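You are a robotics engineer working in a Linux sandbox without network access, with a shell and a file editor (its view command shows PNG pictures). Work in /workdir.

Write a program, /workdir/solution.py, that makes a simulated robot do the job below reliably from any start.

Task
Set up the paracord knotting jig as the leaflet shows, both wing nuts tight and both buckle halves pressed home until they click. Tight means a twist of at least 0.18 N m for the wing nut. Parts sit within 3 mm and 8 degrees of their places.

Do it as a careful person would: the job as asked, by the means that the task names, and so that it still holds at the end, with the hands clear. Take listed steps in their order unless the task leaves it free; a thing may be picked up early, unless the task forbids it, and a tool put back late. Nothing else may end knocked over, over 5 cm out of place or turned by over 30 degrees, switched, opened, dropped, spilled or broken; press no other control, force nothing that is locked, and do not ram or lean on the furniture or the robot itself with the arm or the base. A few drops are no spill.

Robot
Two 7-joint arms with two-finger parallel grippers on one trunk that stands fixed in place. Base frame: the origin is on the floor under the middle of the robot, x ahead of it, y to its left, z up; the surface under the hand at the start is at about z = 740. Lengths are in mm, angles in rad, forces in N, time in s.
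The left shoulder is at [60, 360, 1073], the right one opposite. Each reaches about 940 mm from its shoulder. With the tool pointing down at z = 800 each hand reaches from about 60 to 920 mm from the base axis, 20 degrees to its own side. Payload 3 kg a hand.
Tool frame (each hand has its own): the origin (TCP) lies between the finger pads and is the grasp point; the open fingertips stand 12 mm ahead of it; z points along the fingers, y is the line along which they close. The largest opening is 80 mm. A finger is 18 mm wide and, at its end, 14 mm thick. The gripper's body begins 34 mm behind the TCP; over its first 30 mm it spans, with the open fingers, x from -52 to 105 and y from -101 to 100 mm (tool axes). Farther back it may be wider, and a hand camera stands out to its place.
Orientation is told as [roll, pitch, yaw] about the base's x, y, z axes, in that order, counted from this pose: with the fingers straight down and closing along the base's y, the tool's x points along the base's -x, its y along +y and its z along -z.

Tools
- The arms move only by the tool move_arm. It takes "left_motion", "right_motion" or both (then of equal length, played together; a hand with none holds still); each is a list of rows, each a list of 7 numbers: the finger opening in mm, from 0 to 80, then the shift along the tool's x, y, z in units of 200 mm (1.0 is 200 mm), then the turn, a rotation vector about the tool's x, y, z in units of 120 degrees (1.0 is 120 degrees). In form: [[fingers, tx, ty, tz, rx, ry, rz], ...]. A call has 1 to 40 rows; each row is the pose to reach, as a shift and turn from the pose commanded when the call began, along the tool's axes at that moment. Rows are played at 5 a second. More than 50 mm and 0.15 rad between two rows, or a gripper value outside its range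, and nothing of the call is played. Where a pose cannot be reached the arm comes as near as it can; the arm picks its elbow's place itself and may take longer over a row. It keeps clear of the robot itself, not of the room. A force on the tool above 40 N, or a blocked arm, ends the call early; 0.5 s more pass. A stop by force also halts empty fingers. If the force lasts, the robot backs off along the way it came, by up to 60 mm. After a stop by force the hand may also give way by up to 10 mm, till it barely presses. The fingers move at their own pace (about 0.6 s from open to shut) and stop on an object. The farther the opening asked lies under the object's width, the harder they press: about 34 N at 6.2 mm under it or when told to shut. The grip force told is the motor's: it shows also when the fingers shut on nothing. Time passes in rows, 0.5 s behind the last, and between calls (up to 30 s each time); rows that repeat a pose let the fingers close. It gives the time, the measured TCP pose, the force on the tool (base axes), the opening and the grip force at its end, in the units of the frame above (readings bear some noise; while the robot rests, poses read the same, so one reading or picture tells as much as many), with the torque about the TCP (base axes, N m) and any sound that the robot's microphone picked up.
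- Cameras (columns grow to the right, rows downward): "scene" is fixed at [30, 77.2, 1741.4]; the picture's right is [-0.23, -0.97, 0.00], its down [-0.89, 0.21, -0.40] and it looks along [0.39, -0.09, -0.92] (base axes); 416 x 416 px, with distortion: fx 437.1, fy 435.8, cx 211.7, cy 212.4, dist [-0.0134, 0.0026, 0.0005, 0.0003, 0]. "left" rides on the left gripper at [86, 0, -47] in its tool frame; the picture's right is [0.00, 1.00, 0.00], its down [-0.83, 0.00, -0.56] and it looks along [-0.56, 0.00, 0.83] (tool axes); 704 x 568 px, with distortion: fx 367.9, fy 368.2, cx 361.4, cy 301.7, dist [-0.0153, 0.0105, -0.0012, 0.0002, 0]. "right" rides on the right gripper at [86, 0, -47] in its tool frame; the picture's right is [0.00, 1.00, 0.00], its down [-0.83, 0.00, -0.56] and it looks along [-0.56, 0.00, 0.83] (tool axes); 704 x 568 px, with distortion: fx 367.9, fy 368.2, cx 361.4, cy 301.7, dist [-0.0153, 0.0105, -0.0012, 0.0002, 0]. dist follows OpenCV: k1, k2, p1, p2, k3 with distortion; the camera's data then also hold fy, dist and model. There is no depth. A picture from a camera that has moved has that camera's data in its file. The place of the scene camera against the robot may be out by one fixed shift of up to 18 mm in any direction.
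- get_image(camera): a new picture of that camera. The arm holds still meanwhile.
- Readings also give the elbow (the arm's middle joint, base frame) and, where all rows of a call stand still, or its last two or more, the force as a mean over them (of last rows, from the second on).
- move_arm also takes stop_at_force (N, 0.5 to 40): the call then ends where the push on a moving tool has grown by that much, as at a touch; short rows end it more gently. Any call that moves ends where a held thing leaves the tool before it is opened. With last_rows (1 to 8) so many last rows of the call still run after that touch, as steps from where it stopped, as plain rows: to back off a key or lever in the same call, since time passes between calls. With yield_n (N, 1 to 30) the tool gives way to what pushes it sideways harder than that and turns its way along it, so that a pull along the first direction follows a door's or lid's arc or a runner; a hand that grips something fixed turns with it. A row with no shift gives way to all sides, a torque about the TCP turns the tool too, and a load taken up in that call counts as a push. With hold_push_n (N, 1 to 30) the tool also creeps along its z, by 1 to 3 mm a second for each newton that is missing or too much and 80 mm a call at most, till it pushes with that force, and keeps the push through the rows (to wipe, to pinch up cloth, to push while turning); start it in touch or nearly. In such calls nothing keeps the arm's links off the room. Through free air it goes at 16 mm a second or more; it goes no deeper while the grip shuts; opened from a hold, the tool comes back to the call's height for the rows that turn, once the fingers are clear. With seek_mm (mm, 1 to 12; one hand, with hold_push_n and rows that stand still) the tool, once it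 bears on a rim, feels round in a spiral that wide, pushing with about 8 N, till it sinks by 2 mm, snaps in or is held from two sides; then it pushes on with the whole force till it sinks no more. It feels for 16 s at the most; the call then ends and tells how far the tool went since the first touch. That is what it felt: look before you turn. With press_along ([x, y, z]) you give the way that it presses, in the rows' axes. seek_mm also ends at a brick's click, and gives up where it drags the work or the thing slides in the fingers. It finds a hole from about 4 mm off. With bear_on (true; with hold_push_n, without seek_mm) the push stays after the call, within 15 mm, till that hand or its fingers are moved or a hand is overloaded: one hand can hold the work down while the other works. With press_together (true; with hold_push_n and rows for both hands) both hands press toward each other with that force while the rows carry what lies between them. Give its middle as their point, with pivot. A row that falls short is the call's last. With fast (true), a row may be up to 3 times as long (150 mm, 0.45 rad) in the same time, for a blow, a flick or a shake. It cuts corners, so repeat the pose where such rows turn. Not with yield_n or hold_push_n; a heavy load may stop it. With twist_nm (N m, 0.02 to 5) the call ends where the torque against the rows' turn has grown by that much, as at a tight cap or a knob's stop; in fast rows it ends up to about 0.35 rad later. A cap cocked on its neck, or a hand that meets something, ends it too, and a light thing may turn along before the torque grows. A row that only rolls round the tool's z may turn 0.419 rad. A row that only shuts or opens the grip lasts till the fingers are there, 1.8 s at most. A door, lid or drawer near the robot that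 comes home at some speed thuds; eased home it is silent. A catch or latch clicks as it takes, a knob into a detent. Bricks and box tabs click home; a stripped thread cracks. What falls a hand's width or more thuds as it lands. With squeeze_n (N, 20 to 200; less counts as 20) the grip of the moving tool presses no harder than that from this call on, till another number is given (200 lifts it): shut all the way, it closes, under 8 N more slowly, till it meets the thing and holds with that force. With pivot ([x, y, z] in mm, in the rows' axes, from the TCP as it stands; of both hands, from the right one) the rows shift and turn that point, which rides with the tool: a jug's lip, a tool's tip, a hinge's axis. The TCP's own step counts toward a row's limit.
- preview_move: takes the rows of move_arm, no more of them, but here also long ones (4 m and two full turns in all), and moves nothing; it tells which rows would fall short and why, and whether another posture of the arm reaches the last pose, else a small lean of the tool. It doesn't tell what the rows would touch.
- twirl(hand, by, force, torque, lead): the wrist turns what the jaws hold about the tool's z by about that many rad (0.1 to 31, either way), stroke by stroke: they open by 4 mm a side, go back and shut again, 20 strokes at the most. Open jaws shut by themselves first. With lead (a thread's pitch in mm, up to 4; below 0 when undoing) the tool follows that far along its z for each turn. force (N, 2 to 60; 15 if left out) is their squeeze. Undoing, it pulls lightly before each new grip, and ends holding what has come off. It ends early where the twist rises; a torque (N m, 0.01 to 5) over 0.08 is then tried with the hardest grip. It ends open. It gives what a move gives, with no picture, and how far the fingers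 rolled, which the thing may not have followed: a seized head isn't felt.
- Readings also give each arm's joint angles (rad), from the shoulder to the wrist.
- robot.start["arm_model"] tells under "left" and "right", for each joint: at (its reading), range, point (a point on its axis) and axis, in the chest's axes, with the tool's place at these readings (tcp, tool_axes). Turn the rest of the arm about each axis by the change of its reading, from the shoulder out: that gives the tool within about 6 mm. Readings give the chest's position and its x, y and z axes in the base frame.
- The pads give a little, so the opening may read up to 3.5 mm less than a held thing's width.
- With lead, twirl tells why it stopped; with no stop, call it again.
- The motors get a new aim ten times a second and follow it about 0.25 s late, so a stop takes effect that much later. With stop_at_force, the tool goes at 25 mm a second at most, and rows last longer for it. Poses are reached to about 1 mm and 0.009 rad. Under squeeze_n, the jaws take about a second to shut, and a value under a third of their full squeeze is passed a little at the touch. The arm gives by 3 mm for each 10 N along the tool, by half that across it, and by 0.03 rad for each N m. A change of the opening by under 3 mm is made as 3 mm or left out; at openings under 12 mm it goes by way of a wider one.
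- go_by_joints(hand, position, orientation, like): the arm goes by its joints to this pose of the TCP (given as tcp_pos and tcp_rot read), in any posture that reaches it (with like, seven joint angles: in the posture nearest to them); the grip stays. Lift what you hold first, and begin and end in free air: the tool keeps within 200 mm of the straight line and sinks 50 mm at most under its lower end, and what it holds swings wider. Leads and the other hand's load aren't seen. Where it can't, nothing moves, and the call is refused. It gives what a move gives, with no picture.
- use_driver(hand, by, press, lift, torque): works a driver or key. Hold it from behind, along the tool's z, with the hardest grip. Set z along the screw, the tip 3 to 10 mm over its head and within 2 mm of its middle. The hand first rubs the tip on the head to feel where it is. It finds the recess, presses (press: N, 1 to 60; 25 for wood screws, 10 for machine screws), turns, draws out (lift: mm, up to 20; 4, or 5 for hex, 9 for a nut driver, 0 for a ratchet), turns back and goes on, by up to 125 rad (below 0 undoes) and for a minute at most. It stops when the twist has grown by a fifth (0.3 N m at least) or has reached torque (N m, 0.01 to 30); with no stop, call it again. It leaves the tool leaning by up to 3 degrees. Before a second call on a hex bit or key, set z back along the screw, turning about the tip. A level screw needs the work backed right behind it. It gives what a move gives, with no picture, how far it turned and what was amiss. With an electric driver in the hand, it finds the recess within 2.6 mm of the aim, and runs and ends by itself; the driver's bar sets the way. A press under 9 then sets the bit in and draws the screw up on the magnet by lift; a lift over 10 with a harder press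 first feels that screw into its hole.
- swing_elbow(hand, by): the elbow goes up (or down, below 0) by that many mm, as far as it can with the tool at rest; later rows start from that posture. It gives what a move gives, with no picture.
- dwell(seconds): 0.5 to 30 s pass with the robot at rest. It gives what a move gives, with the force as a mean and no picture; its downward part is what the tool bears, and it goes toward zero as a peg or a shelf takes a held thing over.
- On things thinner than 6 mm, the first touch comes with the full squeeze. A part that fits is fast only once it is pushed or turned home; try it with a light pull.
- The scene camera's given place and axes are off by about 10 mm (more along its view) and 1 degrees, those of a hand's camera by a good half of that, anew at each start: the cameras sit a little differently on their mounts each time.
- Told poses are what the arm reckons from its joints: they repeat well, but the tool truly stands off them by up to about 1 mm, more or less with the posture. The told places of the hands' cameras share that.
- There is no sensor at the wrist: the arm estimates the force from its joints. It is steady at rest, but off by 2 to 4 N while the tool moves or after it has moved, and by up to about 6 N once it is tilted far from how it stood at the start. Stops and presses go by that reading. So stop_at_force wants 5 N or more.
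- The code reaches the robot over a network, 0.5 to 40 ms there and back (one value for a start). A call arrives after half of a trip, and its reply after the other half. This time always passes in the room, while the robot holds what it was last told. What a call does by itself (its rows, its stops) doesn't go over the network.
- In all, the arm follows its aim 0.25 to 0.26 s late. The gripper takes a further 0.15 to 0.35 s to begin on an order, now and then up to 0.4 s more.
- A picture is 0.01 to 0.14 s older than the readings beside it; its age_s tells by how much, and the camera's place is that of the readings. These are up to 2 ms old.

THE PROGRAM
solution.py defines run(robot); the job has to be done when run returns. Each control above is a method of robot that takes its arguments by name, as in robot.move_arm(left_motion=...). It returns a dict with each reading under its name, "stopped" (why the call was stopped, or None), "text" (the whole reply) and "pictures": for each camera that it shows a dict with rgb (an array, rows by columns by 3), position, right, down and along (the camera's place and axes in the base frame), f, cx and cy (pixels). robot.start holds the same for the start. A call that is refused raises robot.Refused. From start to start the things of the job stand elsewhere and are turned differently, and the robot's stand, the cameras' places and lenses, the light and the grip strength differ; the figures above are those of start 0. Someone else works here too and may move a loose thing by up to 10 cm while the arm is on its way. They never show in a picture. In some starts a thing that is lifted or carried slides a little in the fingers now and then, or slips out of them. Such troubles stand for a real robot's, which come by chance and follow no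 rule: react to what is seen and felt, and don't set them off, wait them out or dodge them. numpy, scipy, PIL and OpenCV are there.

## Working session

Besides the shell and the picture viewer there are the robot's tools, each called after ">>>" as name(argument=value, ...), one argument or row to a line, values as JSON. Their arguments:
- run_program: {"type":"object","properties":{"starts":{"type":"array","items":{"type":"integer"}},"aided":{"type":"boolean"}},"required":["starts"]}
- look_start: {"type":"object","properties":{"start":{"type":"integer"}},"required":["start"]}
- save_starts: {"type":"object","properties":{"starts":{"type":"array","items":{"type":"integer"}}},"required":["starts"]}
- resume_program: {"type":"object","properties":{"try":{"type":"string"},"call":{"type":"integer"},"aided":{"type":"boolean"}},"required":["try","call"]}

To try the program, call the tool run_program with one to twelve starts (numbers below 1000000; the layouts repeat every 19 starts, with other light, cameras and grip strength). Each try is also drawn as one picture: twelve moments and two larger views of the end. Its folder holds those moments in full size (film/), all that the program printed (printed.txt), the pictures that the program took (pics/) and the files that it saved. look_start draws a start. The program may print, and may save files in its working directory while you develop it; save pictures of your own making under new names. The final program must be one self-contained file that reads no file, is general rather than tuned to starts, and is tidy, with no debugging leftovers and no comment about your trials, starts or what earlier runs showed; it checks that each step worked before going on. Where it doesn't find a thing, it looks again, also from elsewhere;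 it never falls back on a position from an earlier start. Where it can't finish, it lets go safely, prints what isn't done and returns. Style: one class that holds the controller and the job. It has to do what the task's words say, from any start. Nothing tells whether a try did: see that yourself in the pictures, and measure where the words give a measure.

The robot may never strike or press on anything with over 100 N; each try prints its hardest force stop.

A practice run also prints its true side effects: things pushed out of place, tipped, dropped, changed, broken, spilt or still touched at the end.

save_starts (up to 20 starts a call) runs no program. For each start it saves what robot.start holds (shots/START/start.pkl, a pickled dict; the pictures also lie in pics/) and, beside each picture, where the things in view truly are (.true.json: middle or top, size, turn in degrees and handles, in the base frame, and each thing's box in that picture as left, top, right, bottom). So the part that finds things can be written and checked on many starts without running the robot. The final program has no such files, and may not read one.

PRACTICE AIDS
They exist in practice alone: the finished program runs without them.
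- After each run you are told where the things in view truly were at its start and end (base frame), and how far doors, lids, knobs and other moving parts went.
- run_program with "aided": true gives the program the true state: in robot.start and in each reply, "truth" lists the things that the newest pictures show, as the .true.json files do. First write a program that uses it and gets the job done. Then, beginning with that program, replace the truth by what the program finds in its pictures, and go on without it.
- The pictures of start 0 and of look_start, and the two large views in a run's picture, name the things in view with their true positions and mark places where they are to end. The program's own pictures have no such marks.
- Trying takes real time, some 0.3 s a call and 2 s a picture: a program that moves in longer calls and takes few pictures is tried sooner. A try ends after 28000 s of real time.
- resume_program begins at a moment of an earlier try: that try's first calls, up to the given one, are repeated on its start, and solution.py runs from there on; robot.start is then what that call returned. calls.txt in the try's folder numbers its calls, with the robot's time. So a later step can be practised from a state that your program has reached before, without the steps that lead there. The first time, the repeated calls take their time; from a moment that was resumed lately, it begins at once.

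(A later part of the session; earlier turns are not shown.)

```bash
cd /workdir && cat src/g_*.py src/h_*.py src/i_*.py
```

```text
# ---------------------------------------------------------------- finding things

def clear_mask(view):
    """Where nothing that is known blocks the view."""
    mask = np.ones(view.image.shape[:2], np.float32)
    for body, T in view.blockers:
        for piece in body.pieces:
            pixels = project(view, apply(T, piece)).clip(-3000, 3000).astype(np.int32)
            cv2.fillConvexPoly(mask, cv2.convexHull(pixels), 0.0)
    mask[[0, -1]] = mask[:, [0, -1]] = 0
    return mask


def make_grid(low, high, step):
    xs, ys = (np.arange(a, b, step) for a, b in zip(low, high))
    return Record(places=np.dstack(np.meshgrid(xs, ys)), step=step, size=(len(xs), len(ys)))


def tone_map(views, tone, grid, z):
    """For each grid place at level z: the share of the views that show the tone there, and if any shows it."""
    votes, seen = np.zeros((2, *grid.size[::-1]), np.float32)
    for view in views:
        if view.fields.get("blockers") != len(view.blockers):
            view.fields.update(blockers=len(view.blockers), clear=clear_mask(view))
        back = inverse(view.camera)
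        warp = view.lens @ np.column_stack([back[:3, :2] * grid.step, apply(back, [*grid.places[0, 0], z])])
        depth = apply(back, np.dstack([grid.places, np.full(votes.shape, z)]))[..., 2] if warp[2, :2].any() else 1
        shown, clear = (cv2.warpPerspective(mask, warp, grid.size, flags=cv2.INTER_LINEAR | cv2.WARP_INVERSE_MAP)
                        for mask in (tone_mask(view, tone), view.fields["clear"]))
        votes += shown * clear * (depth > 0)
        seen += clear * (depth > 0)
    return votes / np.maximum(seen, 0.5), seen > 0.5


def inside(T, half, places):
    """Which places lie over the rectangle with this pose and half size."""
    return (abs((places[..., :2] - T[:2, 3]) @ T[:2, :2]) < half).all(-1)


def patch_scores(share, grid, size, band, yaw):
    """Weighs a turned rectangle against the two fullest of the four bands along its sides."""
    reach = int((norm(np.array(size)) / 2 + 1.5 * band) / grid.step) + 1
    places = np.dstack(np.meshgrid(*[np.arange(-reach, reach + 1) * grid.step] * 2))
    x, y = np.array(size) / 2
    zones = [((0, 0), (x, y))] + [((sign * (x + band), 0), (band / 2, y)) for sign in (1, -1)] \
        + [((0, sign * (y + band)), (x, band / 2)) for sign in (1, -1)]
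    kernels = [inside(flat(0, 0, 0, yaw) @ flat(*middle, 0), half, places).astype(np.float32) for middle, half in zones]
    inner, *sides = (cv2.filter2D(share, -1, kernel / kernel.sum(), borderType=0) for kernel in kernels)
    return inner - np.sort(sides, axis=0)[2:].mean(0)


def find_patches(share, grid, size, band, yaws, count, allowed=1.0):
    """The best places (score, x, y, yaw) for a rectangle of one tone, each at least its width from the others."""
    scores = np.array([patch_scores(share, grid, size, band, yaw) for yaw in yaws])
    best, found = scores.max(0) * allowed, []
    for _ in range(count):
        at = np.unravel_index(best.argmax(), best.shape)
        found.append((best[at], *grid.places[at], yaws[scores[:, at[0], at[1]].argmax()]))
        best[inside(flat(*found[-1][1:3], 0, found[-1][3]), np.maximum(size, 13) * 0.9, grid.places)] = 0
    return found


def find_mat(views, grid, z):
    """The pose and half size of the mat on the bench."""
    mat = cv2.morphologyEx((tone_map(views, "mat", grid, z)[0] > 0.6).astype(np.uint8), cv2.MORPH_OPEN, np.ones((3, 3)))
    _, labels, stats, _ = cv2.connectedComponentsWithStats(mat)
    large = 1 + np.flatnonzero(stats[1:, cv2.CC_STAT_AREA] > 0.1 * stats[1:, cv2.CC_STAT_AREA].max())
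    middle, size, angle = cv2.minAreaRect(grid.places[np.isin(labels, large)].astype(np.float32))
    return flat(*middle, z, np.radians(angle)), np.array(size) / 2


def backing(views, body, T):
    """How well the edges of all views bear out the pose."""
    hits, shares = np.array([support(view, body, T) for view in views]).T
    return (hits * shares).sum() / max(shares.sum(), 0.8)


def find_slabs(views, body, tone, grid, z, size):
    """The board or the racks: (backing, pose) of the likeliest places, best first."""
    share, seen = tone_map(views, tone, grid, z)
    share = np.where(seen, (share + 1 - tone_map(views, "mat", grid, z)[0]) / 2, 0.4).astype(np.float32)
    results = []
    for _, x, y, yaw in find_patches(share, grid, size, 14, np.arange(45) * np.pi / 45, 4):
        view = max(views, key=lambda v: support(v, body, flat(x, y, z, yaw))[1])
        fits = []
        for turn in (0, np.pi):
            tries = sweep(view, body, [flat(x, y, z, yaw + turn + d) for d in np.arange(-3, 4) * 0.02], 14, blur=1.5)
            fits += [refine(views, body, T, T, [4, 4, 0, 0, 0, 0.03]) for _, T in tries[:1]]
        results += sorted([(backing(views, body, T), T) for T in fits], key=lambda r: -r[0])[:1]
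    return sorted(results, key=lambda r: -r[0])


def find_leaflet(views, grid, z):
    """The leaflet's pose, from the part of the mat that its stand covers."""
    covered = (tone_map(views, "mat", grid, z)[0] < 0.1).astype(np.float32)
    guesses = [flat(x, y, z, yaw) @ pose((-50, 0, 0))
               for _, x, y, yaw in find_patches(covered, grid, (100, 424), 12, np.arange(-10, 11) * 0.02, 3)]
    fits = [refine(views, LEAFLET, T, T, [5, 8, 0, 0, 0, 0.02], (8, 6, 4, 3, 2)) for T in guesses]
    return max(fits, key=lambda T: backing(views, LEAFLET, T))


def likeness(views, kind, T):
    """How much the views show a part of this kind at this pose: by its edges and by its colour."""
    points, shown, seen = apply(T, kind.core), 0.0, 0
    for view in views:
        visible = points[in_sight(view, points)]
        if len(visible):
            shown += sample(tone_mask(view, kind.tone), project(view, visible)).sum()
            seen += len(visible)
    return backing(views, kind.body, T) * min(1.0, 0.3 + 2 * shown / max(seen, 1))


def lay(views, kind, way, x, y, z, yaws, span):
    """The best fit of a part that lies this way near the place."""
    poses = [flat(x, y, z, yaw) @ way.pose for yaw in yaws]
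    views = [v for v in views if in_sight(v, apply(poses[0], kind.core)).mean() > 0.3]
    best = Record(kind=kind, score=0.0, pose=poses[0], way=way)
    ranked = sorted(views, key=lambda v: norm(v.camera[:3, 3] - (x, y, z)) / in_sight(v, apply(poses[0], kind.core)).mean() ** 2)
    for view in ranked[:2]:
        for _, T in sweep(view, kind.body, poses, span)[:2]:
            middle = pose(apply(T, kind.core).mean(0))
            T = refine(views, kind.body, T, middle, [3, 3, 0.3, 0, 0, 0.1 * (way.period > 0)], (3, 2, 1.5, 1.5))
            score = likeness(views, kind, T)
            if score > best.score:
                best.score, best.pose = score, T
    return best


def find_candidates(views, kind, way, grid, scene, region, count, thorough):
    """Fits of parts that lie this way in the region: on the table, on or in a rack, or on the board."""
    on_racks = np.any([inside(T, RACK_HALF, grid.places) for T in scene.racks], axis=0)
    on_board = inside(scene.board, BOARD_HALF, grid.places)
    top, seat, spots = scene.board[2, 3], kind.seat * way.upright, []
    counted = inside(scene.mat, scene.mat_half + 6, grid.places) | (kind.tone not in DULL_TONES)
    levels = [(top - BOARD_HEIGHT, ~on_racks & ~on_board), (top, on_racks | on_board & thorough)]
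    for z, allowed in levels + [(top - seat, on_racks)] * (seat > 0):
        share = tone_map(views, kind.tone, grid, z + way.level)[0] * counted
        yaws = np.arange(0, min(way.period, np.pi), np.pi / 12) if way.period else [0.0]
        if (share * allowed * region).any():
            patches = find_patches(share, grid, way.size[:2] * 0.95, 8, yaws, count, allowed & region)
            spots += [(*patch, z) for patch in patches if patch[0] > 0.08]
    spots = [spot[1:] for spot in sorted(spots, reverse=True)[:count] if spot[0] > 0.3 * max(spots)[0] or thorough]
    holes = [apply(T, (*hole, -seat)) for T in scene.racks for hole in RACK_HOLES.get(kind.name, []) if seat]
    spots += [(x, y, 0, z) for x, y, z in holes if region[norm(grid.places - (x, y)) < 3].any()]
    turns = np.arange(0, way.period, min(0.17, 7 / norm(way.size[:2]))) if way.period else np.zeros(1)
    return [lay(views, kind, way, x, y, z, yaw + turns, 6 + 0.14 * max(way.size[:2])) for x, y, yaw, z in spots]


def corners(part):
    return apply(part.pose, np.vstack(part.kind.body.pieces))


def covers(part, places, margin):
    """Which places lie under the part, or within the margin of it."""
    sides = ConvexHull(corners(part)[:, :2]).equations
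    return (places[..., :2] @ sides[:, :2].T + sides[:, 2]).max(-1) < margin


def find_parts(views, kind, count, grid, scene, region, others, thorough=False):
    """Up to count parts of one kind in the region that stand clear of the others."""
    for other in others:
        region = region & ~covers(other, grid.places, 3)
    candidates, chosen = [], []
    for way in kind.rests:
        candidates += find_candidates(views, kind, way, grid, scene, region, count + 2 + 4 * thorough, thorough)
        chosen = []
        for part in sorted(candidates, key=lambda c: -c.score):
            core = apply(part.pose, kind.core)
            if part.score > 0.36 and not any(covers(other, core, 1).mean() > 0.3 for other in [*others, *chosen]):
                chosen.append(part)
        if kind.name == "rod" and len(chosen) >= count:
            break
    return chosen[:count]


# ---------------------------------------------------------------- room to move

SHOULDER = np.array([60.0, 360.0, 1073.0])
ROLL_RANGE, ARM_LENGTH = 2.86, 712.0


@cache
def hand_shape(opening):
    """The hand in the tool frame. The finger ends are cut short, since they have to come near the ground."""
    pieces = [np.vstack([box(both(22), both(102), [-34]), box(both(33), both(103), (-50, -105))]),
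              box((-53, -30), both(22), (-46, -100)),
              np.vstack([box([30], both(25), (-44, -100)), box([106], both(25), (-57, -100))]),
              lathe([(-100, 55), (-300, 60)])[::2]]
    for sign in (1, -1):
        y = lambda outer: (sign * opening / 2, sign * (opening / 2 + outer))
        pieces += [box(both(9), y(14), (-6, 8)), np.vstack([box(both(9), y(15), [-6]), box(both(12), y(34), [-34])])]
    return shape(pieces, step=7)


def distance(body, T, points):
    """How far the nearest of the points lies outside the body."""
    over = apply(inverse(T), points) @ body.planes[:, :3].T + body.planes[:, 3]
    return np.maximum.reduceat(over, body.starts, axis=1).min(initial=99.0)


def gaps(body, T, obstacles):
    """The body's gap to each obstacle (body, pose) that is near."""
    mine, result = apply(T, body.sparse), [99.0]
    for other, U in obstacles:
        theirs = apply(U, other.sparse)
        near_them = ((mine > theirs.min(0) - 25) & (mine < theirs.max(0) + 25)).all(1)
        near_me = ((theirs > mine.min(0) - 25) & (theirs < mine.max(0) + 25)).all(1)
        if near_them.any() or near_me.any():
            result.append(min(distance(other, U, mine[near_them]), distance(body, T, theirs[near_me])))
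    return np.array(result)


def attitude(side, T):
    """The tool's swing off the vertical (two angles), its yaw, and its roll off the middle of the last joint."""
    axis = np.cross(-Z, T[:3, 2])
    swing = unit(axis) * np.arctan2(norm(axis), -T[2, 2])
    middle = np.arctan2(T[1, 3] - side * SHOULDER[1], T[0, 3] - SHOULDER[0]) - side * np.pi / 4
    roll = wrap(yaw_of(pose(turn=-swing) @ T @ pose(turn=TOOL_DOWN)) - middle)
    return np.array([swing[0], swing[1], middle + roll]), roll


def between(side, start, end, shift, turn):
    """Poses from start to end at most this far apart, turning the way that the last joint can go."""
    first, last = attitude(side, start)[0], attitude(side, end)[0]
    way = end[:3, 3] - start[:3, 3]
    count = int(np.ceil(max(norm(way) / shift, norm(last - first) / turn, 1)))
    poses = []
    for t in np.arange(1, count + 1) / count:
        angles = first + t * (last - first)
        poses.append(pose(start[:3, 3] + t * way, [*angles[:2], 0]) @ tool_pose((0, 0, 0), angles[2]))
    return poses


def strain(side, T):
    """How awkward the pose is for the arm on this side; infinite where it is out of reach."""
    flange = T[:3, 3] - 207 * T[:3, 2] - SHOULDER * (1, side, 1)
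    wrist = flange - 88 * unit(flange - (flange @ T[:3, 2]) * T[:3, 2])
    stretch, roll = ARM_LENGTH - norm(wrist), abs(attitude(side, T)[1])
    if stretch < 8 or roll > ROLL_RANGE - 0.3 or side * T[1, 3] < -320:
        return np.inf
    return 2 * np.exp(-stretch / 25) + 0.5 * (roll / ROLL_RANGE) ** 4 + 0.1 * abs(wrap(yaw_of(T) - np.pi)) \
        + max(0, -side * T[1, 3]) / 500


def risk(side, T, opening, obstacles):
    """What speaks against a pose of the hand; infinite where it is out of reach or has no room."""
    cost = strain(side, T)
    if cost == np.inf:
        return cost
    room = gaps(hand_shape(opening), T, obstacles)
    return cost + 4 * np.exp(-room / 4).sum() if room.min() > 1.5 else np.inf


def turns(period):
    """The turns about its axis after which a part looks the same."""
    return [flat(0, 0, 0, yaw) for yaw in np.arange(0, 2 * np.pi - 0.01, period or np.pi / 12)]


# ---------------------------------------------------------------- the leaflet's steps, and how each part is held

def make_step(name, base, place, entry):
    """The part goes to this place on its base, and first meets it entry mm higher."""
    return Record(kind=KINDS[name], base=base, place=place, entry=entry)


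ROD_FOOT = 10.0
STEPS = [
    make_step("red block", "board", flat(STUDS["red"] + 28, STUD_Y, 0), STUD_HEIGHT),
    make_step("blue block", "board", flat(STUDS["blue"] - 28, STUD_Y, 0, np.pi), STUD_HEIGHT),
    *[make_step("collar", "board", flat(x, STUD_Y, 26), STUD_HEIGHT - 26) for x in STUDS.values()],
    *[make_step("wing nut", "board", flat(x, STUD_Y, 35), STUD_HEIGHT - 35) for x in STUDS.values()],
    make_step("orange buckle", "red block", flat(MATE_X, 0, 28), 18),
    make_step("purple buckle", "blue block", flat(MATE_X, 0, 30), 18),
    make_step("rod block", "board", flat(POCKET_X, 0, -10), 10),
    make_step("ball", "rod block", flat(0, 0, 34.7), 2),
    *[make_step("rod", "rod block", flat(x, y, ROD_FOOT), 36 - ROD_FOOT) for x, y in ROD_PLACES],
    make_step("spacer", "rod block", flat(0, 0, ROD_FOOT + 85), 10),
    *[make_step("peg", "board", flat(x, HOLE_Y, -14), 14) for x in PEG_HOLES],
    make_step("fid", "board", flat(FID_HOLE, HOLE_Y, -15), 15),
]

UPRIGHT_GRIPS = {  # width, and the TCP's height on the part
    "red block": (40, 22), "blue block": (40, 22), "collar": (22, 13.6), "wing nut": (14, 16),
    "orange buckle": (10.5, 32.5), "purple buckle": (10.5, 24), "rod block": (56, 29), "ball": (28.8, 17.5),
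    "rod": (10, 76), "spacer": (50, 13.6), "peg": (14, 35), "fid": (6, 56),
}
LYING_GRIPS = {  # width, the TCP's place along the part, and the leans from which it can be stood up
    "wing nut": (35.6, 21, (-0.65, -0.5)), "orange buckle": (30, 17, (0.3, 0.2)), "purple buckle": (30, 9, (0.3, 0.2)),
    "rod": (10, 42, (0.0,)), "peg": (14, 12, (0.0,)), "fid": (6, 28, (0.0,)),
}
FINGER_ROOM = 10.0


def lowest_grip(lean):
    """The TCP's height when the finger ends are just clear of the ground."""
    return 1.2 + 12.4 * np.cos(lean) + 9 * abs(np.sin(lean))


def upright_grip(kind, lean=0.0, flip=0):
    """The tool's pose on a standing part. End blocks are taken at the stud's hole, the rest across their thickness."""
    width, height = UPRIGHT_GRIPS[kind.name]
    x, yaw = (-24, np.pi * flip) if kind.period > np.pi else (0, np.pi / 2)
    return Record(pose=tool_pose((x, 0, max(height, lowest_grip(lean))), yaw, lean), width=width, lean=lean)


def lying_grip(kind, lean, flip=0):
    """The tool's pose on a lying part, across its width, with the camera toward the part's foot unless flipped."""
    width, along, _ = LYING_GRIPS[kind.name]
    way = kind.rests[1]
    tool = tool_pose((along - way.size[0] / 2, 0, lowest_grip(lean)), np.pi * flip, lean)
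    return Record(pose=inverse(way.pose) @ tool, width=width, lean=lean)


def upright_grips(kind):
    flips = (0, 1) if kind.period > np.pi else (0,)
    leans = (0.0,) if kind.name == "wing nut" else (0.0, 0.18, -0.18, 0.35, -0.35)
    return [upright_grip(kind, lean, flip) for lean in leans for flip in flips]
```

```bash
cd /workdir && cat src/j_*.py
```

```text
# ---------------------------------------------------------------- the robot and the job

class JigSetter:
    """Sets up the knotting jig. A step that goes wrong raises RuntimeError, and is then tried afresh."""

    def __init__(self, robot):
        self.robot, self.reading = robot, robot.start
        self.hands = [Record(name=name, side=side, mount=np.eye(4), mat=None, held=None)
                      for name, side in (("left", 1), ("right", -1))]
        for hand in self.hands:
            hand.aim, hand.opening = self.tool(hand), self.read(hand, "gripper_width")
            hand.camera = inverse(hand.aim) @ told_pose(robot.start["pictures"][hand.name])
        self.scene = Record(board=None, leaflet=None, racks=[], mat=None, mat_half=None)
        self.loose, self.fitted = [], []

    # ------------------------------------------------------------ arms

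    def read(self, hand, what):
        return self.reading[f"{hand.name}_{what}"]

    def tool(self, hand):
        turn = Rotation.from_euler("xyz", self.read(hand, "tcp_rot")).as_matrix()
        return pose(self.read(hand, "tcp_pos"), turn @ TOOL_DOWN)

    def other(self, hand):
        return self.hands[hand is self.hands[0]]

    def play(self, hand, poses, **options):
        """Send the tool through these poses, one a row. Tells whether that was stopped."""
        for first in range(0, len(poses), 40):
            batch = poses[first:first + 40]
            rows = [[hand.opening, *D[:3, 3] / 200, *turn_of(D) / np.radians(120)] for D in inverse(hand.aim) @ batch]
            self.reading = self.robot.move_arm(**{f"{hand.name}_motion": np.array(rows).tolist()}, **options)
            hand.aim = self.tool(hand) if self.reading["stopped"] or "hold_push_n" in options else batch[-1]
            if self.reading["stopped"]:
                return True
        return False

    def rows(self, hand, targets, speed):
        stops = [hand.aim, *targets]
        return [T for a, b in zip(stops, targets) for T in between(hand.side, a, b, speed / 5, 0.14)]

    def move(self, hand, *targets, speed=220, rest=0, **options):
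        """Move through free air, and check that the tool got there."""
        stopped = self.play(hand, self.rows(hand, targets, speed) + [targets[-1]] * rest, **options)
        if stopped or norm(self.tool(hand)[:3, 3] - targets[-1][:3, 3]) > 15:
            hand.aim = self.tool(hand)
            raise RuntimeError(f"the {hand.name} hand did not get there: {self.reading['stopped']}")

    def settle(self, hand, target, tolerance=0.7):
        """Bring the tool exactly to a pose nearby."""
        for _ in range(3):
            self.move(hand, target, speed=60, rest=2)
            miss = inverse(target) @ self.tool(hand)
            if norm(miss[:3, 3]) < tolerance and norm(turn_of(miss)) < 0.009:
                return
            hand.aim = self.tool(hand)

    def rise(self, hand, height, speed=100):
        self.move(hand, moved(hand.aim, Z * height), speed=speed)

    def grip(self, hand, opening):
        hand.opening = float(np.clip(opening, 0, 80))
        self.play(hand, [hand.aim])
        return self.read(hand, "gripper_width")

    def holds(self, hand):
        return hand.held is not None and -4.5 < self.read(hand, "gripper_width") - hand.held.width < 2.5

    def obstacles(self, without=None):
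        """All that is known to be in the way, as (body, pose)."""
        scene, board = self.scene, self.scene.board
        things = [(RACK, T) for T in scene.racks] + [(LEAFLET, scene.leaflet)] * (scene.leaflet is not None)
        things += [(BOARD, board)] * (board is not None)
        things += [(part.kind.body, board @ part.pose) for part in self.fitted]
        return things + [(part.kind.body, part.pose) for part in self.loose if part is not without]

    def travel(self, hand, goal, rest=0):
        """Move to the goal by the lowest way on which the hand and its load clear everything."""
        start, idle = hand.aim, self.other(hand)
        obstacles = self.obstacles() + [(hand_shape(80), idle.aim)]
        loads = [(hand_shape(round(hand.opening)), np.eye(4))]
        loads += [(hand.held.kind.body, hand.held.pose)] if hand.held else []
        room = lambda T: min(gaps(body, T @ at, obstacles).min() for body, at in loads)
        wanted = min(18, room(start) - 1, room(goal) - 1)
        ways = [[start, goal]]
        for back in (0, 80, 160):
            for rise in (0, 30, 60, 100, 150):
                z = max(start[2, 3], goal[2, 3]) + rise
                up, over = (moved(T, Z * (z - T[2, 3])) for T in (start, goal))
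                x = max(up[0, 3], over[0, 3]) - back
                ways.append([up, *(moved(T, X * min(0, x - T[0, 3])) for T in (up, over)), over])
        for way in ways:
            poses = (T for a, b in zip(way, way[1:]) for T in between(hand.side, a, b, 22, 0.2))
            if all(room(T) >= wanted for T in poses):
                stops = [T for before, T in zip([start, *way], [*way, goal]) if not np.allclose(before, T)]
                return self.move(hand, *stops or [goal], rest=rest)
        raise RuntimeError(f"no clear way for the {hand.name} hand")

    def park(self, hand):
        """Take the hand out of the way, and put its arm back into an easy posture."""
        place = tool_pose((320, hand.side * 500, 1050), -hand.side * 0.0)
        if norm(hand.aim[:3, 3] - place[:3, 3]) > 1:
            self.travel(hand, place)
            self.reading = self.robot.go_by_joints(hand=hand.name, position=place[:3, 3].tolist(),
                                                   orientation=[0, 0, 0], like=[0, -0.6, 0, 2.6, 0, 1.0, 0])

    # ------------------------------------------------------------ looking

    def look(self, hand):
        """A picture from the hand's camera; the arm has to be at rest."""
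        picture = self.robot.get_image(camera=hand.name)["pictures"][hand.name]
        tool = pose(self.tool(hand)[:3, 3], told_pose(picture)[:3, :3] @ hand.camera[:3, :3].T)
        view = make_view(picture, tool @ hand.camera, hand.mount)
        view.tool, view.opening = tool, self.read(hand, "gripper_width")
        view.blockers = [(finger_cover(round(view.opening)), tool)]
        view.blockers += [(LEAFLET, self.scene.leaflet)] * (self.scene.leaflet is not None)
        mat = mat_colour(view.image)
        view.mat = hand.mat = hand.mat if mat is None else mat
        return view

    def look_at(self, hand, point, distance, yaw=0.0, lean=0.0):
        camera = tool_pose((0, 0, 0), yaw, lean) @ hand.camera
        self.travel(hand, tool_pose(point - distance * camera[:3, 2] - camera[:3, 3], yaw, lean), rest=3)
        return self.look(hand)

    def find_board(self):
        """Look over the bench with both hands, find the board, and gauge both cameras on it."""
        for ahead in (450, 560, 380):
            views = []
            for hand in self.hands:
                hand.opening = 80.0
                self.move(hand, tool_pose((ahead, 25 + hand.side * 190, 1090), lean=-0.3), rest=3)
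                views.append(self.look(hand))
                hand.mount = seat_camera(views[-1])
            grid = make_grid((250, -600), (1000, 600), 4)
            score, board = find_slabs(views, BOARD, "light wood", grid, TABLE + BOARD_HEIGHT, 2 * BOARD_HALF)[0]
            if score > 0.25:
                break
        else:
            raise RuntimeError("the board was not found")
        self.scene.board = board
        self.scene.leaflet = find_leaflet(views, make_grid(board[:2, 3] + (40, -400), board[:2, 3] + (300, 400), 3), TABLE)
        for hand in self.hands:
            self.park(self.other(hand))
            spot = board[:3, 3] + Y * hand.side * 70
            near = [self.look_at(hand, spot, 220, *angles) for angles in ((0, 0), (0.8, 0), (0, -0.55))]
            hand.mount, self.scene.board = calibrate(near, self.scene.board)
            mine = views[hand is self.hands[1]]
            mine.camera = mine.told @ hand.mount
            views += near + self.survey_side(hand)
        return views

    def survey_side(self, hand, shift=0.0):
        """Pictures from above of the hand's half of the bench."""
        views = []
        for x, y in ((-130, 40), (-130, 300), (60, 330)):
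            place = self.scene.board[:2, 3] + (x + shift, hand.side * (y - shift))
            self.travel(hand, tool_pose((*place, 970), lean=-0.42), rest=3)
            views.append(self.look(hand))
        return views

    def take_stock(self, views, thorough=False):
        """Find the mat, the racks and the parts that are still loose."""
        scene, middle = self.scene, self.scene.board[:2, 3]
        if scene.mat is None:
            scene.leaflet = find_leaflet(views, make_grid(middle + (40, -400), middle + (300, 400), 3), TABLE)
            for view in views:
                view.blockers[1:] = [(LEAFLET, scene.leaflet)]
            scene.mat, scene.mat_half = find_mat(views, make_grid(middle - (450, 650), middle + (450, 650), 4), TABLE)
        racks = find_slabs(views, RACK, "dark wood", make_grid(middle - (330, 520), middle + (280, 520), 4),
                           scene.board[2, 3], 2 * RACK_HALF)
        scene.racks = [T for score, T in racks[:2] if score > 0.42]
        self.loose = []
        for name in SEARCH_ORDER:
            self.search(views, KINDS[name], middle, (330, 520), thorough)

    def missing(self, kind):
        held = [hand.held for hand in self.hands if hand.held]
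        return kind.count - sum(part.kind is kind for part in self.loose + self.fitted + held)

    def search(self, views, kind, middle, half, thorough):
        """Look for the missing parts of one kind within this distance of the middle."""
        scene, grid = self.scene, make_grid(middle - half, middle + half, 2)
        region = inside(scene.mat, scene.mat_half + 70, grid.places)
        region &= ~inside(scene.leaflet @ pose((90, 0, 0)), (90, 212), grid.places)
        fitted = [Record(kind=part.kind, pose=scene.board @ part.pose) for part in self.fitted]
        if self.missing(kind):
            self.loose += find_parts(views, kind, self.missing(kind), grid, scene, region, self.loose + fitted, thorough)

    def confirm(self, view, part):
        """Find the part afresh in a near view. Tells whether it still lies as it was thought to."""
        ground = part.pose @ inverse(part.way.pose)
        yaws = yaw_of(ground) + (np.array([0, -0.07, 0.07]) if part.way.period else np.zeros(1))
        fit = lay([view], part.kind, part.way, *ground[:3, 3], yaws, 4)
        if fit.score > 0.3:
            part.pose = fit.pose
            return True
        self.loose = [other for other in self.loose if other is not part]
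        self.search([view], part.kind, part.pose[:2, 3], (150, 150), True)
        return False

    def gauge_load(self, hand, view):
        """Measure how the part sits in the fingers."""
        held, tool = hand.held, view.tool
        body, slack = held.kind.body, [1.5, 0.5, 0.7, 0.01, 0.02, 0.01]
        fit = refine([view], body, tool @ held.pose, tool, slack, (5, 4, 3, 2, 1.5))
        tries = [tool @ pose(turn=Y * angle) @ held.pose for angle in np.arange(-10, 11) * 0.04]
        slid = [refine([view], body, T, tool, slack) for _, T in sweep(view, body, tries, 12, tool[:3, [0, 2]].T, 1.5)[:3]]
        score, fit = max([(support(view, body, fit)[0], fit)] + [(support(view, body, T)[0] - 0.08, T) for T in slid],
                         key=lambda r: r[0])
        self.note("load", score, inverse(tool) @ fit @ inverse(held.pose), view)
        if score > 0.25:
            held.pose = inverse(tool) @ fit
        view.blockers.append((body, tool @ held.pose))

    def gauge_board(self, view):
        """Measure where the board is now; it is light, and slides."""
        known, blockers = self.scene.board, list(view.blockers)
        for span, angles in ((4, [0]), (40, np.arange(-12, 13) * 0.012)):
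            for _, T in sweep(view, BOARD, [known @ flat(0, 0, 0, angle) for angle in angles], span, blur=1.5)[:3]:
                view.blockers = blockers + [(part.kind.body, T @ part.pose) for part in self.fitted]
                fit = refine([view], BOARD, T, T, [3, 3, 0, 0, 0, 0.01])
                score = support(view, BOARD, fit)[0]
                view.blockers = blockers
                self.note("board", score, inverse(known) @ fit)
                if score > 0.45:
                    self.scene.board = fit
                    return
        raise RuntimeError("the board is not where it was")

    def gauge_base(self, view, step):
        """The pose of what the step's part goes on, as this view shows it."""
        self.gauge_board(view)
        base, board = self.base(step), self.scene.board
        view.blockers += [(part.kind.body, board @ part.pose) for part in self.fitted if part is not base]
        body = base.kind.body if base else around(BOARD, step.place[:3, 3], 85)
        T = board @ base.pose if base else board
        fit = refine([view], body, T, T @ pose(step.place[:3, 3]), [1.0, 1.0, 0.3, 0, 0, 0.01 if base else 0.002])
        score = support(view, body, fit)[0]
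        self.note("base", score, inverse(T @ step.place) @ fit @ step.place, view)
        return fit if score > 0.25 else T

    def base(self, step):
        return next((part for part in self.fitted if part.kind.name == step.base), None)

    def goal(self, step):
        """The part's place in the board's frame."""
        return self.base(step).pose @ step.place if self.base(step) else step.place

    # ------------------------------------------------------------ planning

    def best_turn(self, hand, T, period, grip, obstacles):
        """The cost and the turn of the easiest way to have the hand on a part at this pose."""
        options = [(risk(hand.side, T @ turn @ grip.pose, round(grip.width + FINGER_ROOM), obstacles), turn)
                   for turn in turns(period)]
        return min(options, key=lambda option: option[0])

    def fittings(self, step):
        """The ways to hold the step's part at its place, cheapest first."""
        options, obstacles = [], self.obstacles()
        period = 0 if step.kind.name == "wing nut" else step.kind.period
        for hand in self.hands:
            for grip in upright_grips(step.kind):
                cost, turn = self.best_turn(hand, self.scene.board @ self.goal(step), period, grip, obstacles)
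                if cost < np.inf:
                    options.append(Record(cost=cost + 6 * abs(grip.lean), hand=hand, grip=grip, turn=turn))
        return sorted(options, key=lambda option: option.cost)

    def plan_pick(self, part, fittings):
        """The cheapest way to take the part so that it can be fitted, or stood up on the way there."""
        obstacles, best = self.obstacles(without=part), Record(cost=np.inf)
        for fitting in fittings:
            if part.way.upright:
                ways = [(fitting.hand, fitting.grip, part.way.period)]
            else:
                hands = self.hands if part.kind.name == "wing nut" else [self.other(fitting.hand)]
                ways = [(hand, lying_grip(part.kind, lean), 2 * np.pi)
                        for hand in hands for lean in LYING_GRIPS[part.kind.name][2]]
            for rank, (hand, grip, period) in enumerate(ways):
                if fitting.cost < best.cost:
                    cost, turn = self.best_turn(hand, part.pose, period, grip, obstacles)
                    if cost + fitting.cost < best.cost:
                        best = Record(cost=cost + fitting.cost, part=part, hand=hand, grip=grip, turn=turn, fitting=fitting)
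        return best

    def free_places(self, kind, way, near, yaws):
        """Poses for a part on open ground of the mat, nearest first."""
        scene = self.scene
        places = make_grid(scene.mat[:2, 3] - 420, scene.mat[:2, 3] + 420, 20).places.reshape(-1, 2)
        radius = norm(way.size[:2]) / 2
        places = places[inside(scene.mat, scene.mat_half - radius - 15, places)]
        places = places[~inside(scene.leaflet @ pose((200, 0, 0)), (240 + radius, 250 + radius), places)]
        for body, T in self.obstacles():
            outline_ = Record(kind=Record(body=body), pose=T)
            places = places[~covers(outline_, places, radius + 14)]
        for place in places[np.argsort(norm(places - near))]:
            for yaw in yaws:
                yield flat(*place, scene.board[2, 3] - BOARD_HEIGHT, yaw) @ way.pose

    # ------------------------------------------------------------ handling

    def pick(self, plan):
        """Take the part, after a last look at it. Tells False if it is not where it was."""
        hand, part, grip = plan.hand, plan.part, plan.grip
        self.park(self.other(hand))
        hand.opening = grip.width + FINGER_ROOM
        self.travel(hand, moved(part.pose @ plan.turn @ grip.pose, Z * 70), rest=3)
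        if not self.confirm(self.look(hand), part):
            return False
        target = part.pose @ plan.turn @ grip.pose
        self.settle(hand, moved(target, Z * 30))
        if self.play(hand, self.rows(hand, [target], 25), stop_at_force=9) and self.tool(hand)[2, 3] > target[2, 3] + 1.5:
            raise RuntimeError(f"the fingers met something on the way to the {part.kind.name}")
        before = self.tool(hand)
        self.loose = [other for other in self.loose if other is not part]
        self.grip(hand, grip.width - 9)
        held = moved(inverse(grip.pose), (inverse(before) @ target)[:3, 3] * (1, 0, 1))
        hand.held = Record(kind=part.kind, way=part.way, pose=held, width=grip.width, seen=part.pose[:2, 3])
        self.check_load(hand)
        self.rise(hand, 22, speed=40)
        self.rise(hand, 30)
        self.check_load(hand)
        return True

    def check_load(self, hand):
        if not self.holds(hand):
            raise RuntimeError(f"the {hand.held.kind.name} is not in the {hand.name} hand")

    def release(self, hand):
        self.grip(hand, hand.held.width + FINGER_ROOM)
        hand.held = None

    def lower(self, hand, target, overshoot=3.0, force=7):
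        """Let the tool down to the target until it meets something. Tells how far above the target it stays."""
        self.play(hand, self.rows(hand, [moved(target, -Z * overshoot)], 15), stop_at_force=force)
        return self.tool(hand)[2, 3] - target[2, 3]

    def feel(self, hand, target, force=9):
        """Feel round for the hole while pressing down, and go in. Tells how far above the target the tool stays."""
        down = hand.aim[:3, :3].T @ -Z
        self.play(hand, [hand.aim] * 3, hold_push_n=force, seek_mm=2.5, press_along=down.tolist())
        return self.tool(hand)[2, 3] - target[2, 3]

    def line_up(self, hand, step, turn):
        """Bring the held part right over its place. Gives the tool's pose for the part in place."""
        target = self.scene.board @ self.goal(step) @ turn @ inverse(hand.held.pose)
        self.travel(hand, moved(target, Z * (step.entry + 20)), rest=3)
        self.check_load(hand)
        view = self.look(hand)
        self.gauge_load(hand, view)
        target = self.gauge_base(view, step) @ step.place @ turn @ inverse(hand.held.pose)
        self.settle(hand, moved(target, Z * (step.entry + 4)), 0.5)
        return target

    def insert(self, hand, step, turn):
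        """Put the held part in its place."""
        slack = min(3.5, step.entry / 2 + 1)
        for _ in range(3):
            target = self.line_up(hand, step, turn)
            short = self.lower(hand, target, 12)
            self.note("lower", short, (inverse(target) @ self.tool(hand))[:3, 3])
            for _ in range(2):
                if short > slack:
                    short = self.feel(hand, target)
                    self.note("feel", short, (inverse(target) @ self.tool(hand))[:3, 3])
            if short <= slack:
                return
            self.rise(hand, step.entry + 15 - short, speed=40)
        raise RuntimeError(f"the {step.kind.name} does not go into its place")

    # ------------------------------------------------------------ the job

    def fetch(self, step):
        """Get a part for this step into a hand, upright. Gives the way to fit it."""
        fittings = self.fittings(step)
        for _ in range(8):
            parts = [part for part in self.loose if part.kind is step.kind]
            plan = min((self.plan_pick(part, fittings) for part in parts), key=lambda p: p.cost)
            self.note("plan", plan)
            if self.pick(plan):
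                return plan.fitting
        raise RuntimeError(f"no {step.kind.name} could be taken")

    def do_step(self, step):
        fitting = self.fetch(step)
        hand = fitting.hand
        self.insert(hand, step, fitting.turn)
        self.release(hand)
        self.fitted.append(Record(kind=step.kind, pose=self.goal(step) @ fitting.turn, step=step))
        self.rise(hand, 55)
```

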